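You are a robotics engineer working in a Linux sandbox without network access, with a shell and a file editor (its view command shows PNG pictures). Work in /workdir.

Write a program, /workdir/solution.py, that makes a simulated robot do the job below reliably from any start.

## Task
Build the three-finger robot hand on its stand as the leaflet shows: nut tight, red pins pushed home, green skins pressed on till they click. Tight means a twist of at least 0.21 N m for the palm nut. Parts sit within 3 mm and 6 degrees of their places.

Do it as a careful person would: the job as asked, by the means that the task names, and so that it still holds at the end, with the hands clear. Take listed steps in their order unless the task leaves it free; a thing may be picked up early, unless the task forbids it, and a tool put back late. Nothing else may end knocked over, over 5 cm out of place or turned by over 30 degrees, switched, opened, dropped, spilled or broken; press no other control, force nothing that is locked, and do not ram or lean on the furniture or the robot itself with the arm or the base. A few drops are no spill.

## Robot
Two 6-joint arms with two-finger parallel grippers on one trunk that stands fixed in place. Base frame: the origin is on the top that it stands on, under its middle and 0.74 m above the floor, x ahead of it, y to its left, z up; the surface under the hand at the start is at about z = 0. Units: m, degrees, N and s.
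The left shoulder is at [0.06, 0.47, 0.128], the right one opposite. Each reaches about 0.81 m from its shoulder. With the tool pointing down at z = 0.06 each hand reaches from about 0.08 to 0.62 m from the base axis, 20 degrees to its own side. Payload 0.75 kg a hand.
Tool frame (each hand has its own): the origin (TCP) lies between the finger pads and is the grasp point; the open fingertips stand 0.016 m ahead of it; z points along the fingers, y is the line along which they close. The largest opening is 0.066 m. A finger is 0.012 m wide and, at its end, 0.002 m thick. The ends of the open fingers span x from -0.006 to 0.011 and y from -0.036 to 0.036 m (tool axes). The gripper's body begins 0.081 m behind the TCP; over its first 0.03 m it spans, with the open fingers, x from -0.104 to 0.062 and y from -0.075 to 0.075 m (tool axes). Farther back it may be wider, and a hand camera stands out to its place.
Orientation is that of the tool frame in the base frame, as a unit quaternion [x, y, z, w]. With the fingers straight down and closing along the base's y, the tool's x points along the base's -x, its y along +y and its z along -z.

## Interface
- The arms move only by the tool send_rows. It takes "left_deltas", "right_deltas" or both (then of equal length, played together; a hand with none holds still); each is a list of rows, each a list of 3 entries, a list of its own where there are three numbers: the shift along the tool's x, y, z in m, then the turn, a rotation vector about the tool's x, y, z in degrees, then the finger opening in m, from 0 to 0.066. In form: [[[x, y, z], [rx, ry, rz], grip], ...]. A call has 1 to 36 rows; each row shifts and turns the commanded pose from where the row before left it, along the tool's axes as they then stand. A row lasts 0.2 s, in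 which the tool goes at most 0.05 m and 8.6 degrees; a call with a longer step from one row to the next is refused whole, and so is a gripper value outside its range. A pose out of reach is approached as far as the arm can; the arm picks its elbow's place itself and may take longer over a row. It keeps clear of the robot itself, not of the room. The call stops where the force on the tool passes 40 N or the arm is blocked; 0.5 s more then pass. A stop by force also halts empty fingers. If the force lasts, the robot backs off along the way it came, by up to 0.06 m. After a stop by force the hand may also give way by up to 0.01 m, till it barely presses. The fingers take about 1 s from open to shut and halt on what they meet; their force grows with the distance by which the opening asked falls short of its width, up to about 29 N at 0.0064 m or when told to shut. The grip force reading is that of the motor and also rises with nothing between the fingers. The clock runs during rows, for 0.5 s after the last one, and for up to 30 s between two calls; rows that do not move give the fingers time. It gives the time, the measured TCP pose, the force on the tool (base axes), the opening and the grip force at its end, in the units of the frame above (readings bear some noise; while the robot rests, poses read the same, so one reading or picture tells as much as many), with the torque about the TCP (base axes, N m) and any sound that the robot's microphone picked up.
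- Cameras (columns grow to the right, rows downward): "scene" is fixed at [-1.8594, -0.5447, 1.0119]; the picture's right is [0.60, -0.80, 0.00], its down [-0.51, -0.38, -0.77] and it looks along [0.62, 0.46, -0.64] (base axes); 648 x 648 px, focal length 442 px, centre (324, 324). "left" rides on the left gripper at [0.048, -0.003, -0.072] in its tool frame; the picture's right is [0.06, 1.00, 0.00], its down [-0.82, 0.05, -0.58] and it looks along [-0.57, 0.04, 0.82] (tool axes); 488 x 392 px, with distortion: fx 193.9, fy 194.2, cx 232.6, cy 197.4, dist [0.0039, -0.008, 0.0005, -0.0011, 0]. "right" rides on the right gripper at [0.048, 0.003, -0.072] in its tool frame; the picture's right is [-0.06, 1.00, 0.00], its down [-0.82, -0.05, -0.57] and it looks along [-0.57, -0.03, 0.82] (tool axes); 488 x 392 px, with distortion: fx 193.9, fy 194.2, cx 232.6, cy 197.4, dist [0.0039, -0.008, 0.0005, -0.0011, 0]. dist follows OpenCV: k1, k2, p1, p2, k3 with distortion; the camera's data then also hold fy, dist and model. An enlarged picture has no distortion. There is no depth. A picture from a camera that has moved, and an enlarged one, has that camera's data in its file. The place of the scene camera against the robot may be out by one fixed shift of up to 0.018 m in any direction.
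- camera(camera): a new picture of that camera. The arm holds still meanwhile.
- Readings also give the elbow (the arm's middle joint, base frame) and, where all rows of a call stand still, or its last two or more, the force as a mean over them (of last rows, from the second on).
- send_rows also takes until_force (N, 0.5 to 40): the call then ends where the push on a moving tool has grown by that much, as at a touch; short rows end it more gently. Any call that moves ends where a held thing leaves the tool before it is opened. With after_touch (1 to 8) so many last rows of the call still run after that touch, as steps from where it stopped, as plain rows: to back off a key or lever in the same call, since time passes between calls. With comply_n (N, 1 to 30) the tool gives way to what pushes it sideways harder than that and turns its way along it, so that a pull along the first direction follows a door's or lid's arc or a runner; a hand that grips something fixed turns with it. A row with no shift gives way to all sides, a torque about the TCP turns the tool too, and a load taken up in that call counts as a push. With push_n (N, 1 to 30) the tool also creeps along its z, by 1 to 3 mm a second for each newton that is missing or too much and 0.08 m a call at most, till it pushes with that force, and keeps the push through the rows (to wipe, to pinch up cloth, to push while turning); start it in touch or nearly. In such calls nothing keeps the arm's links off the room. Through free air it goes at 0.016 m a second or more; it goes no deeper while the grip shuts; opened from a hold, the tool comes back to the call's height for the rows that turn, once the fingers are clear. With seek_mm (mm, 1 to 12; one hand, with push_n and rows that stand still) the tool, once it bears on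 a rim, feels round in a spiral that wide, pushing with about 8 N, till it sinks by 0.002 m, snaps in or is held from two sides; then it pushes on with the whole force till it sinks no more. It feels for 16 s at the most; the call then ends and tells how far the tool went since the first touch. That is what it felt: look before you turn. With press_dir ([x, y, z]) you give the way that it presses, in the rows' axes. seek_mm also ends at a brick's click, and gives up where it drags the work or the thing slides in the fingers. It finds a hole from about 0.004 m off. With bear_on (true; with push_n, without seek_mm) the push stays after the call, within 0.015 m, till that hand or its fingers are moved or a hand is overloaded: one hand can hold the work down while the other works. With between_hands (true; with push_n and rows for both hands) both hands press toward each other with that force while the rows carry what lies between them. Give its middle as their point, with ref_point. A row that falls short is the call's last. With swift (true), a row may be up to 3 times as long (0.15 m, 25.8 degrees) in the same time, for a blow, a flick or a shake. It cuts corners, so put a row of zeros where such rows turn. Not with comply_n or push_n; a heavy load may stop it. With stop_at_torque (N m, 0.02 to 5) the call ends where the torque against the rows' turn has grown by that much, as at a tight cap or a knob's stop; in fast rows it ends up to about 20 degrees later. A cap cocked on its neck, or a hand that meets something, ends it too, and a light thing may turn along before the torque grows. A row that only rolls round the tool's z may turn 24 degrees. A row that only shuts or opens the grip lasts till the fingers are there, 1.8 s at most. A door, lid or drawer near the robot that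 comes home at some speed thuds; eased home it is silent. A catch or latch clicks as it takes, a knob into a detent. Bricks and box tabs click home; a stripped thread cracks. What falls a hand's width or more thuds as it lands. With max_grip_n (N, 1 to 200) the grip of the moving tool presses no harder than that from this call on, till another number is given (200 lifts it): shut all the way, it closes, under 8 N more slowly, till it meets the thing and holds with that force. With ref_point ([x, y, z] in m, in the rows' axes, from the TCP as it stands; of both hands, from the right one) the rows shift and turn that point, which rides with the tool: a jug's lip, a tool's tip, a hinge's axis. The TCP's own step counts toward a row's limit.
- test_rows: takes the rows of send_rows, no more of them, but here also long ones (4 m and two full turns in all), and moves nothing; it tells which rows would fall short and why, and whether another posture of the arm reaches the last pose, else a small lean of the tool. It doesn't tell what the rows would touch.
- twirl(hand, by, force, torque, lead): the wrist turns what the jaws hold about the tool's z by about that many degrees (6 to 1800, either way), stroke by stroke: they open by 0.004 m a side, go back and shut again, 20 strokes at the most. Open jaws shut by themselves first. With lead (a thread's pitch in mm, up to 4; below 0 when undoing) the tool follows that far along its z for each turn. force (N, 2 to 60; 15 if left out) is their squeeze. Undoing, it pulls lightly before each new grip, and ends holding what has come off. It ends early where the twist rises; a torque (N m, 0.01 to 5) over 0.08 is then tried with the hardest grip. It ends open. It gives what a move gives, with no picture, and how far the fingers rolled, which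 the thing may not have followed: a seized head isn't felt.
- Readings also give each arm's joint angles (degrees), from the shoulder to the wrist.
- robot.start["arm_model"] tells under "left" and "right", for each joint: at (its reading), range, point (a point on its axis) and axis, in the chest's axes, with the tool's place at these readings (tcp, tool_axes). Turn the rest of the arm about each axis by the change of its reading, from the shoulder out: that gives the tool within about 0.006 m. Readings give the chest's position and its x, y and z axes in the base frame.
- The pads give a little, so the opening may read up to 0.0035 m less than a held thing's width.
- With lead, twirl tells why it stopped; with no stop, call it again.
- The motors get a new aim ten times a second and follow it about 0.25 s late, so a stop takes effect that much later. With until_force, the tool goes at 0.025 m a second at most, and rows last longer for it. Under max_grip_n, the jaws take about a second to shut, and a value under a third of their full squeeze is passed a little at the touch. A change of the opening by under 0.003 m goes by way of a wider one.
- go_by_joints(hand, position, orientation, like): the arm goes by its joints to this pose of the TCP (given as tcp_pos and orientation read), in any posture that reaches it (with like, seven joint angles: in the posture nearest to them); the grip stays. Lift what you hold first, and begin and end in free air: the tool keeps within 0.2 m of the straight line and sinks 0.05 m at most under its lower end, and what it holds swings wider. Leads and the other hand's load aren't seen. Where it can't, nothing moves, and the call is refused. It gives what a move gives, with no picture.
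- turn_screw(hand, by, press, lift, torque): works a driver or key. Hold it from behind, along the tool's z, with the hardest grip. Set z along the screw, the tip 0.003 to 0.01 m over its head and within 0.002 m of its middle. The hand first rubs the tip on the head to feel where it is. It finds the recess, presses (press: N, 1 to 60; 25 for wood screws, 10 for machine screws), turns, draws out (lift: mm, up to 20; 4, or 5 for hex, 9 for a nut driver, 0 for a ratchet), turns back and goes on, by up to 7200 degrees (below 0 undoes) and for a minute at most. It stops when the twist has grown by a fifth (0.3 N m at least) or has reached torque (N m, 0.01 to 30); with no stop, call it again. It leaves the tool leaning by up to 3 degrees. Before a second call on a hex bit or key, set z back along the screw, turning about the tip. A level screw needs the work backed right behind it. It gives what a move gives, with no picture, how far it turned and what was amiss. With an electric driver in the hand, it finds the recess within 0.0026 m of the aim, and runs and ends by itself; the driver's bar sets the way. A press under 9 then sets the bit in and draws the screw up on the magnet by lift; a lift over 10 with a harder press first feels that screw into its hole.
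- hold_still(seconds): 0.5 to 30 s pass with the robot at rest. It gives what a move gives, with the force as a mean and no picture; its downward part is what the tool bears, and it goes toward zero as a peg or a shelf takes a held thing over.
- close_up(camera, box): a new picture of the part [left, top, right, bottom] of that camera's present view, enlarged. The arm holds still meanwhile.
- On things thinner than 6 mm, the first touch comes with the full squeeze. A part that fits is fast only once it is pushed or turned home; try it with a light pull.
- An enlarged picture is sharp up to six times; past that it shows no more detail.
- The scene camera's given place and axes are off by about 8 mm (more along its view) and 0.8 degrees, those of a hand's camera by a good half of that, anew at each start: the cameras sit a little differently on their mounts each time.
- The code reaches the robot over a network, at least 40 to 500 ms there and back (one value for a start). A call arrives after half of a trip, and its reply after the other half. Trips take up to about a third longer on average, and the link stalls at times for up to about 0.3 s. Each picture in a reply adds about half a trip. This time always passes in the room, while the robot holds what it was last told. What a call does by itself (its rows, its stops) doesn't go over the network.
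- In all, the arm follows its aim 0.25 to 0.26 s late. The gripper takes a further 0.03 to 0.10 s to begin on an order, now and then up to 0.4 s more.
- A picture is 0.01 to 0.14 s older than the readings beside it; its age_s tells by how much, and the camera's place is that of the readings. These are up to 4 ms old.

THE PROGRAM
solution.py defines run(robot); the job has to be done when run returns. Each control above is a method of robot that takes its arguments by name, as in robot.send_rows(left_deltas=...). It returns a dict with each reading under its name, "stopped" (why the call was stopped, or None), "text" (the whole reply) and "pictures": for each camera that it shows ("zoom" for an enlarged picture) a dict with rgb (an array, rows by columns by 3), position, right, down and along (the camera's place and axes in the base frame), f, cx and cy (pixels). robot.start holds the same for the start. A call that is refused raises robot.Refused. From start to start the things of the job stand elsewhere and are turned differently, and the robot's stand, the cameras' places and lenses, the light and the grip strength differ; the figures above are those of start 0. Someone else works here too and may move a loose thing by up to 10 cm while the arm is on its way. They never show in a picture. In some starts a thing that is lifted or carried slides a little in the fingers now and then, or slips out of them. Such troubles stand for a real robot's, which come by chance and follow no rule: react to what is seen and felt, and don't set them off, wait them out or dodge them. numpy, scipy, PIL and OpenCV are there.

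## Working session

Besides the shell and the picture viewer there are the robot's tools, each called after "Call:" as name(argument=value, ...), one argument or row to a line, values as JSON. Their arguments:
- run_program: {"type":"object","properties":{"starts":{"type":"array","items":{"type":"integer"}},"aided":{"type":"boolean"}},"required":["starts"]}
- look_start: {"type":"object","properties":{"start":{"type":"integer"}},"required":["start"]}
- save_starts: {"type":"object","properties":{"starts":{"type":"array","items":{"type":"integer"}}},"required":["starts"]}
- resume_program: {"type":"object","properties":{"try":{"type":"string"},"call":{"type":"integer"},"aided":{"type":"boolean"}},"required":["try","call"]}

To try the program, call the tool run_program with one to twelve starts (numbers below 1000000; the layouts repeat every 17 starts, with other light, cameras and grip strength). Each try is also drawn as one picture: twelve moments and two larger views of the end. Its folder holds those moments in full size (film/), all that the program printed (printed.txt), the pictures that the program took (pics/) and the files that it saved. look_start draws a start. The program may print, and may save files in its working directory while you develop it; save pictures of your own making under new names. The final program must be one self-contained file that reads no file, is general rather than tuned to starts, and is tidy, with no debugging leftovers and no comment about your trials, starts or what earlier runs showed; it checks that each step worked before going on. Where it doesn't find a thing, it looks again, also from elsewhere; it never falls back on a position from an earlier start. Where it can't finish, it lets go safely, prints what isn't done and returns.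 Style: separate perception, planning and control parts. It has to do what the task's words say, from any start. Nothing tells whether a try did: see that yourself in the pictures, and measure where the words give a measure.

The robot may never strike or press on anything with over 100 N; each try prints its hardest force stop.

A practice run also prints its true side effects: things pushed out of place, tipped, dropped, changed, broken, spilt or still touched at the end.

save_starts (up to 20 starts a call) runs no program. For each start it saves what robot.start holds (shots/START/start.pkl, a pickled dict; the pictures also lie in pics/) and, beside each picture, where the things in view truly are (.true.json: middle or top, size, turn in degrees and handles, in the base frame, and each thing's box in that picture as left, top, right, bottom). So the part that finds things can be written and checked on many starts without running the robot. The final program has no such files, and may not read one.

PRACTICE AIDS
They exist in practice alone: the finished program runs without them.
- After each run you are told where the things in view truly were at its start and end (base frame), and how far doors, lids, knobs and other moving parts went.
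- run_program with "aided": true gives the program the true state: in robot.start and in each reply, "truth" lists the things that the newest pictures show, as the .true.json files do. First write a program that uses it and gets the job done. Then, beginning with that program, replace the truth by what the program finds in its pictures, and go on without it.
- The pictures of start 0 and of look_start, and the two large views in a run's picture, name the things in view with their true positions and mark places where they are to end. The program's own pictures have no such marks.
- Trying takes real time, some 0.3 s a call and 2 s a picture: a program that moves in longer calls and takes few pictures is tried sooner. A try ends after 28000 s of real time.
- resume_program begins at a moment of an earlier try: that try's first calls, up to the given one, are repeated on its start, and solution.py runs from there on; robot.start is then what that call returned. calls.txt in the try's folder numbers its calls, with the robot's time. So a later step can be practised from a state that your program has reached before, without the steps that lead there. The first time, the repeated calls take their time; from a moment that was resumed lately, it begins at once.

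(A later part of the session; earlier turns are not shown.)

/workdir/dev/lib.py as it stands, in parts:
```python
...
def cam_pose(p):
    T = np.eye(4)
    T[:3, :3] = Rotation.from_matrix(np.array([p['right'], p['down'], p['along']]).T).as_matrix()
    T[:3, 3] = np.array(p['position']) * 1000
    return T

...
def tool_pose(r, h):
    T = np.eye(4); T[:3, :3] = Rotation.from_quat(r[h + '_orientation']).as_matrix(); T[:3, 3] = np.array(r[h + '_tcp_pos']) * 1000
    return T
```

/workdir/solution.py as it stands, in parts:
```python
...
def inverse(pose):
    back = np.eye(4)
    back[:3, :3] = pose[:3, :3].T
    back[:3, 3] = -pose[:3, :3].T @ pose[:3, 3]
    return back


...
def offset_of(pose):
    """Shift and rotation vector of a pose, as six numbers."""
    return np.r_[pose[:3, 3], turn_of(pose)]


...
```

View /tmp/m.png

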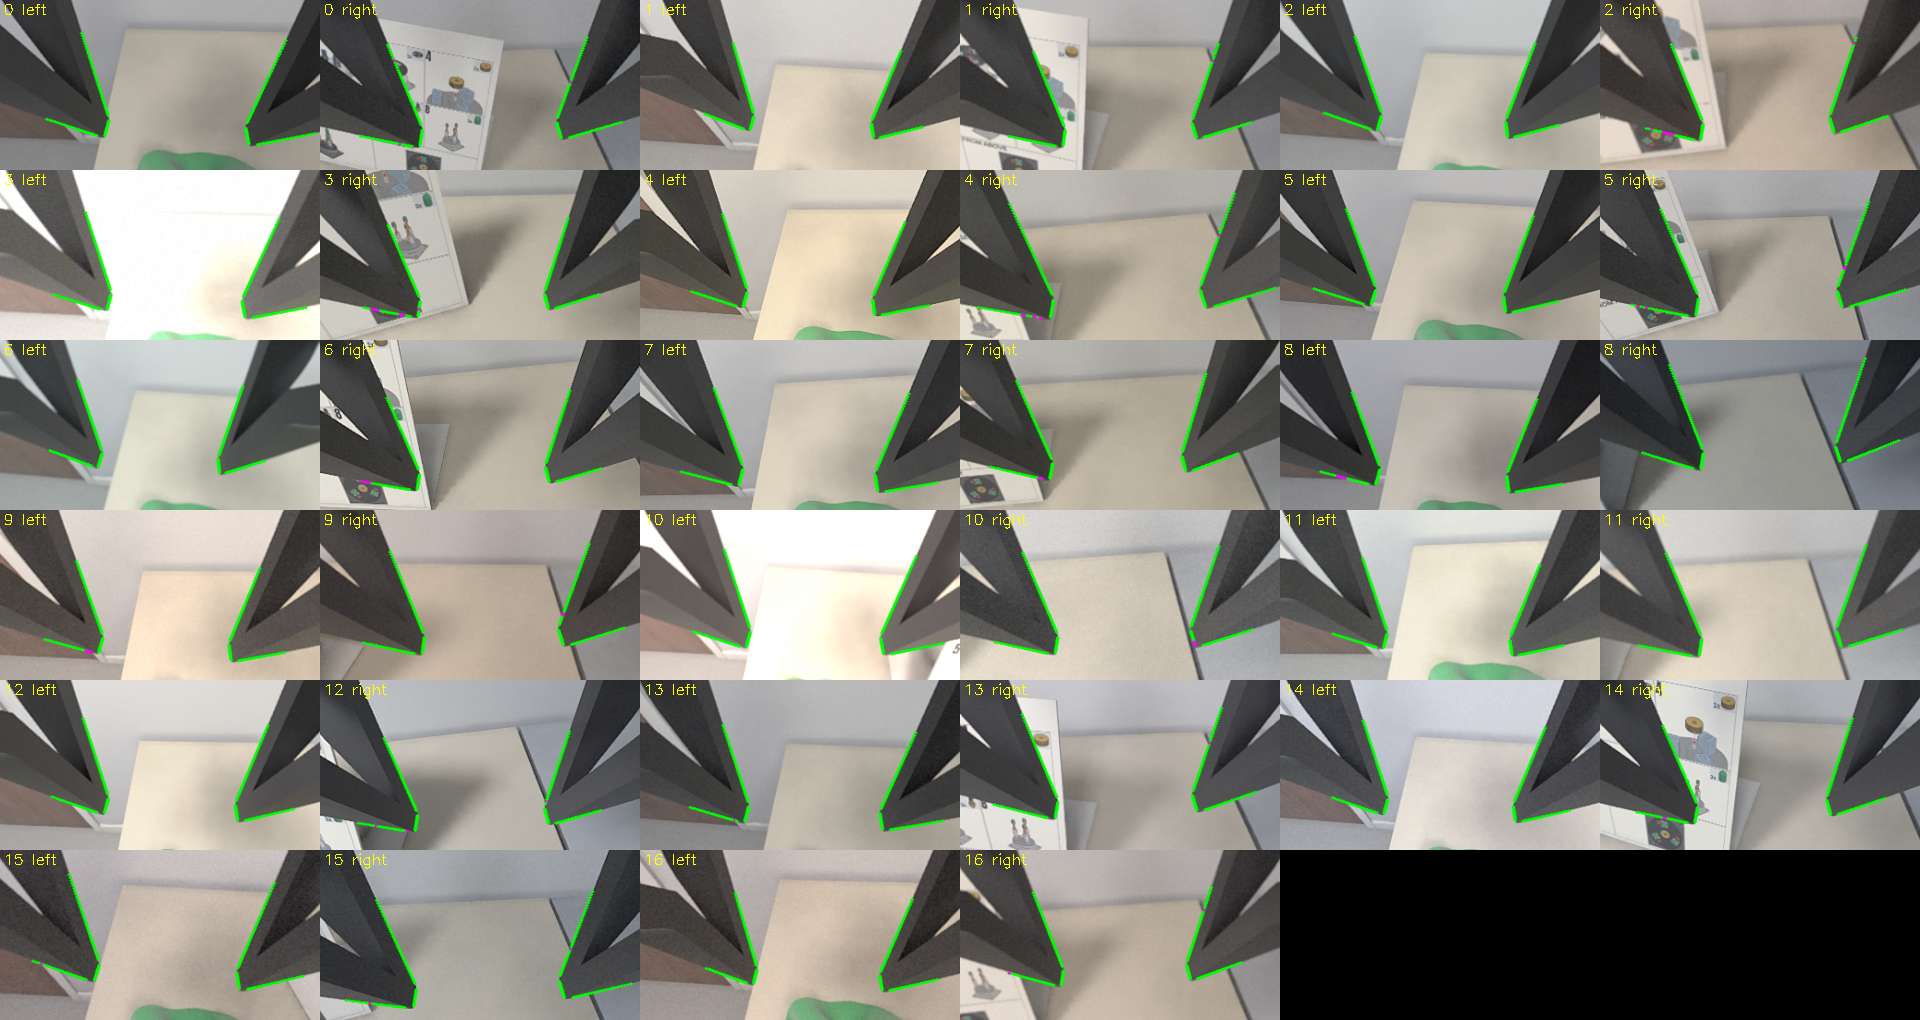

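```bash
cd /workdir && tail -42 runs/008_start0/solution.py; cat > /tmp/t5.py <<'E'
import sys,time; sys.path.insert(0,'/workdir/dev')
from lib import *
st=pickle.load(open('/workdir/shots/1/start.pkl','rb'))
p=st['pictures']['right']; print(p['position'].tolist(),p['right'].tolist(),st['right_tcp_pos'])
print(offset_of(inverse(tool_pose(st,'right'))@cam_pose(p)))
rec=pickle.load(open('/workdir/runs/007_start1/rec.pkl','rb'))
for tag,r,p in rec:
    h=tag[0] if tag[0]!='side' else 'left'
    print(tag,offset_of(inverse(tool_pose(r,h))@cam_pose(p)),p['position'].tolist(),p['cx'],p['cy'])
E
python3 /tmp/t5.py; head -12 runs/007_start1/calls.txt
```

```text
        r = s.robot.camera(camera=h)
        s.pic = r["pictures"][h]
        return r
    def zoom(s, h, P, k):
        u, v = proj(s.pic, P)
        w, hh = 244 / k, 196 / k
        u = min(max(u, w), 488 - w); v = min(max(v, hh), 392 - hh)
        return s.robot.close_up(camera=h, box=[int(u - w), int(v - hh), int(u + w), int(v + hh)])

def log(*a):
    with open("log.txt", "a") as f:
        print(*a, file=f)

def run(robot):
    d = Dev(robot)
    rec = []
    seen = {}
    def shot(h, tag, T, yaw, elev, dist, pts):
        R = down(yaw, elev - 80)
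        ray = R @ np.array([-np.sin(np.radians(10)), 0, np.cos(np.radians(10))])
        p = np.array(T) - ray * dist - R @ np.array([0.048, 0, -0.072])
        assert p[2] > 0.095, (tag, p)
        d.go(h, p, R)
        r = d.cam(h)
        for t in r["truth"]: seen[(t["name"], tuple(t["centre"]))] = t
        pics = [d.pic]
        for P, k in pts:
            pics.append(d.zoom(h, P, k)["pictures"]["zoom"])
        rec.append((tag, h, {k: v for k, v in d.last.items() if k not in ("pictures", "truth", "text")}, pics))
    link = [0.199, -0.264, 0.042]; pin = [0.142, -0.263, 0.014]; core = [0.087, -0.261, 0.026]; skin = [0.043, -0.26, 0.02]
    stand = [0.183, -0.051, 0.04]
    d.go("right", [0.2, -0.27, 0.25], down(0))
    for yaw, elev in ((0, 80), (45, 50), (90, 35), (135, 45), (180, 55), (90, 85)):
        shot("right", "B", [0.14, -0.263, 0.03], yaw, elev, 0.19, [([0.125, -0.263, 0.03], 1.5), (link, 3), (pin, 5), (core, 5), (skin, 5)])
    for yaw, elev in ((70, 85), (70, 35), (130, 50), (10, 55), (180, 70)):
        shot("right", "S", stand, yaw, elev, 0.2, [(stand, 2), (np.add(stand, [0, 0, 0.02]), 3.5)])
    d.go("right", [0.25, -0.35, 0.25], down(0))
    kn = [0.027, 0.217, 0.028]; cover = [0.128, 0.25, 0.019]; nut = [0.14, 0.144, 0.014]
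    d.go("left", [0.2, 0.3, 0.2], down(-45))
    for yaw, elev in ((-45, 70), (-90, 85), (-90, 35), (-135, 45), (-180, 30), (-200, 65)):
        shot("left", "A", [0.07, 0.217, 0.03], yaw, elev, 0.19, [([0.09, 0.214, 0.02], 1.5), (kn, 4.5), (cover, 2.3), (nut, 5)])
    pickle.dump((rec, seen), open("rec.pkl", "wb"))
[0.238, -0.3564, 0.3824] [0.0579, 0.9983, -0.0028] [0.2863, -0.3591, 0.311]
[ 48.72   2.51 -71.12 -26.98 -28.5   90.23]
('right', 0.066, 'wide') [ 48.95   2.83 -71.12 -26.94 -28.56  90.3 ] [0.2236, -0.2007, 0.3744] 232.6 197.4
('right', 0.066, 'zoom') [ 48.95   2.93 -71.12 -26.95 -28.56  90.3 ] [0.2236, -0.2006, 0.3744] 220.4 194.9
('right', 0.044, 'wide') [ 49.04   2.53 -71.48 -26.97 -28.48  90.29] [0.2235, -0.2004, 0.3751] 232.6 197.4
('right', 0.044, 'zoom') [ 48.99   2.63 -71.57 -26.98 -28.48  90.29] [0.2235, -0.2003, 0.3752] 220.4 194.9
('right', 0.022, 'wide') [ 48.88   2.64 -71.57 -26.96 -28.53  90.24] [0.2241, -0.1989, 0.3748] 232.6 197.4
('right', 0.022, 'zoom') [ 48.84   2.64 -71.66 -26.97 -28.53  90.24] [0.2241, -0.1989, 0.3749] 220.4 194.9
('right', 0.0, 'wide') [ 48.82   2.65 -71.53 -26.87 -28.49  90.24] [0.2243, -0.1988, 0.375] 232.6 197.4
('right', 0.0, 'zoom') [ 48.82   2.65 -71.53 -26.88 -28.49  90.24] [0.2243, -0.1988, 0.375] 220.4 194.9
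('left', 0.066, 'wide') [ 47.42  -2.53 -70.95 -28.06 -26.44  83.63] [0.2228, 0.1988, 0.3738] 232.6 197.4
('left', 0.066, 'zoom') [ 47.33  -2.53 -70.91 -28.06 -26.45  83.62] [0.2229, 0.1988, 0.3738] 220.4 194.9
('left', 0.044, 'wide') [ 47.95  -2.46 -70.82 -28.21 -26.37  83.76] [0.2227, 0.1982, 0.3741] 232.6 197.4
('left', 0.044, 'zoom') [ 47.86  -2.56 -70.78 -28.21 -26.38  83.75] [0.2228, 0.1981, 0.3741] 220.4 194.9
('left', 0.022, 'wide') [ 47.32  -2.24 -70.74 -28.09 -26.44  83.69] [0.2236, 0.1972, 0.3741] 232.6 197.4
('left', 0.022, 'zoom') [ 47.32  -2.34 -70.74 -28.09 -26.45  83.68] [0.2236, 0.1971, 0.3741] 220.4 194.9
('left', 0.0, 'wide') [ 47.46  -2.35 -70.92 -28.16 -26.4   83.71] [0.2237, 0.1969, 0.3745] 232.6 197.4
('left', 0.0, 'zoom') [ 47.46  -2.35 -70.92 -28.16 -26.4   83.71] [0.2237, 0.1969, 0.3745] 220.4 194.9
('side', 90, 'wide') [ 48.39  -2.5  -71.34 -28.01 -26.33  83.67] [0.2175, 0.2811, 0.3528] 232.6 197.4
('side', 90, 'zoom') [ 48.39  -2.6  -71.34 -28.   -26.32  83.67] [0.2174, 0.2811, 0.3528] 263.6 143.3
('side', 0, 'wide') [ 48.28  -2.77 -71.37 -28.01 -26.31  83.64] [0.2172, 0.2814, 0.3523] 232.6 197.4
('side', 0, 'zoom') [ 48.28  -2.77 -71.37 -28.01 -26.31  83.63] [0.2172, 0.2814, 0.3523] 263.6 141.8
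('side', -45, 'wide') [ 48.31  -2.84 -71.37 -28.07 -26.31  83.65] [0.217, 0.2816, 0.3521] 232.6 197.4
('side', -45, 'zoom') [ 48.38  -2.84 -71.3  -28.07 -26.31  83.64] [0.217, 0.2816, 0.352] 262.3 140.8
1 1.2 s send_rows
2 3.5 s send_rows
3 5.0 s send_rows
4 5.9 s send_rows
5 7.6 s hold_still
6 7.8 s camera
7 8.1 s close_up
8 9.5 s send_rows
9 11.2 s hold_still
10 11.4 s camera
11 11.6 s close_up
12 13.1 s send_rows
```

```bash
cd /workdir && tail -32 runs/009_start1/solution.py; cat > /tmp/t6.py <<'E'
import sys,time; sys.path.insert(0,'/workdir/dev')
from lib import *
rec,model,truth=pickle.load(open('/workdir/runs/009_start1/rec.pkl','rb'))
print(len(rec),[type(x) for x in rec[0]])
E
python3 /tmp/t6.py; ls /tmp/*.py /tmp/*.pkl 2>/dev/null
```

```text
    def zoom(s, h, P, k):
        u, v = proj(s.pic, P)
        w, hh = 244 / k, 196 / k
        u = min(max(u, w), 488 - w); v = min(max(v, hh), 392 - hh)
        return s.robot.close_up(camera=h, box=[int(u - w), int(v - hh), int(u + w), int(v + hh)])

def log(*a):
    with open("log.txt", "a") as f:
        print(*a, file=f)

def run(robot):
    d = Dev(robot)
    h = "right"
    rec = []
    t = [t for t in robot.start["truth"] if t["name"] == "finger link"]
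    P0 = np.mean([x["centre"] for x in t], 0) + [-0.06, 0, 0]; P0[2] = 0.13
    def snap(tag):
        pic = robot.close_up(camera=h, box=[70, 0, 395, 261])["pictures"]["zoom"]
        rec.append((tag, d.cmd[h], {k: v for k, v in d.last.items() if k not in ("pictures", "text")}, pic))
    P, R = P0.copy(), down(70)
    d.go(h, P + [0, 0, 0.08], R); d.go(h, P, R); snap("first")
    for ax, st in ((0, 0.0015), (1, 0.002), (2, 0.004)):
        for s in [1] * 3 + [-1] * 6 + [1] * 3:
            P = P + np.eye(3)[ax] * s * st
            d.go(h, P, R); snap("ax%d" % ax)
    for s in [1] * 2 + [-1] * 4 + [1] * 2:
        R = Rot.from_euler("z", s * 1.0, degrees=True).as_matrix() @ R
        d.go(h, P, R); snap("yaw")
    rng = np.random.default_rng(1)
    for i in range(14):
        d.go(h, P0 + rng.uniform(-1, 1, 3) * [0.05, 0.05, 0.02] + [0, 0, 0.03], down(70 + rng.uniform(-110, 110), rng.uniform(-20, 15))); snap("far")
    pickle.dump((rec, robot.start["arm_model"], robot.start["truth"]), open("rec.pkl", "wb"))
59 [<class 'str'>, <class 'tuple'>, <class 'dict'>, <class 'dict'>]
/tmp/a.py
/tmp/b.py
/tmp/fing.pkl
/tmp/t1.py
/tmp/t2.py
/tmp/t3.py
/tmp/t4.py
/tmp/t5.py
/tmp/t6.py
/tmp/track.pkl
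```

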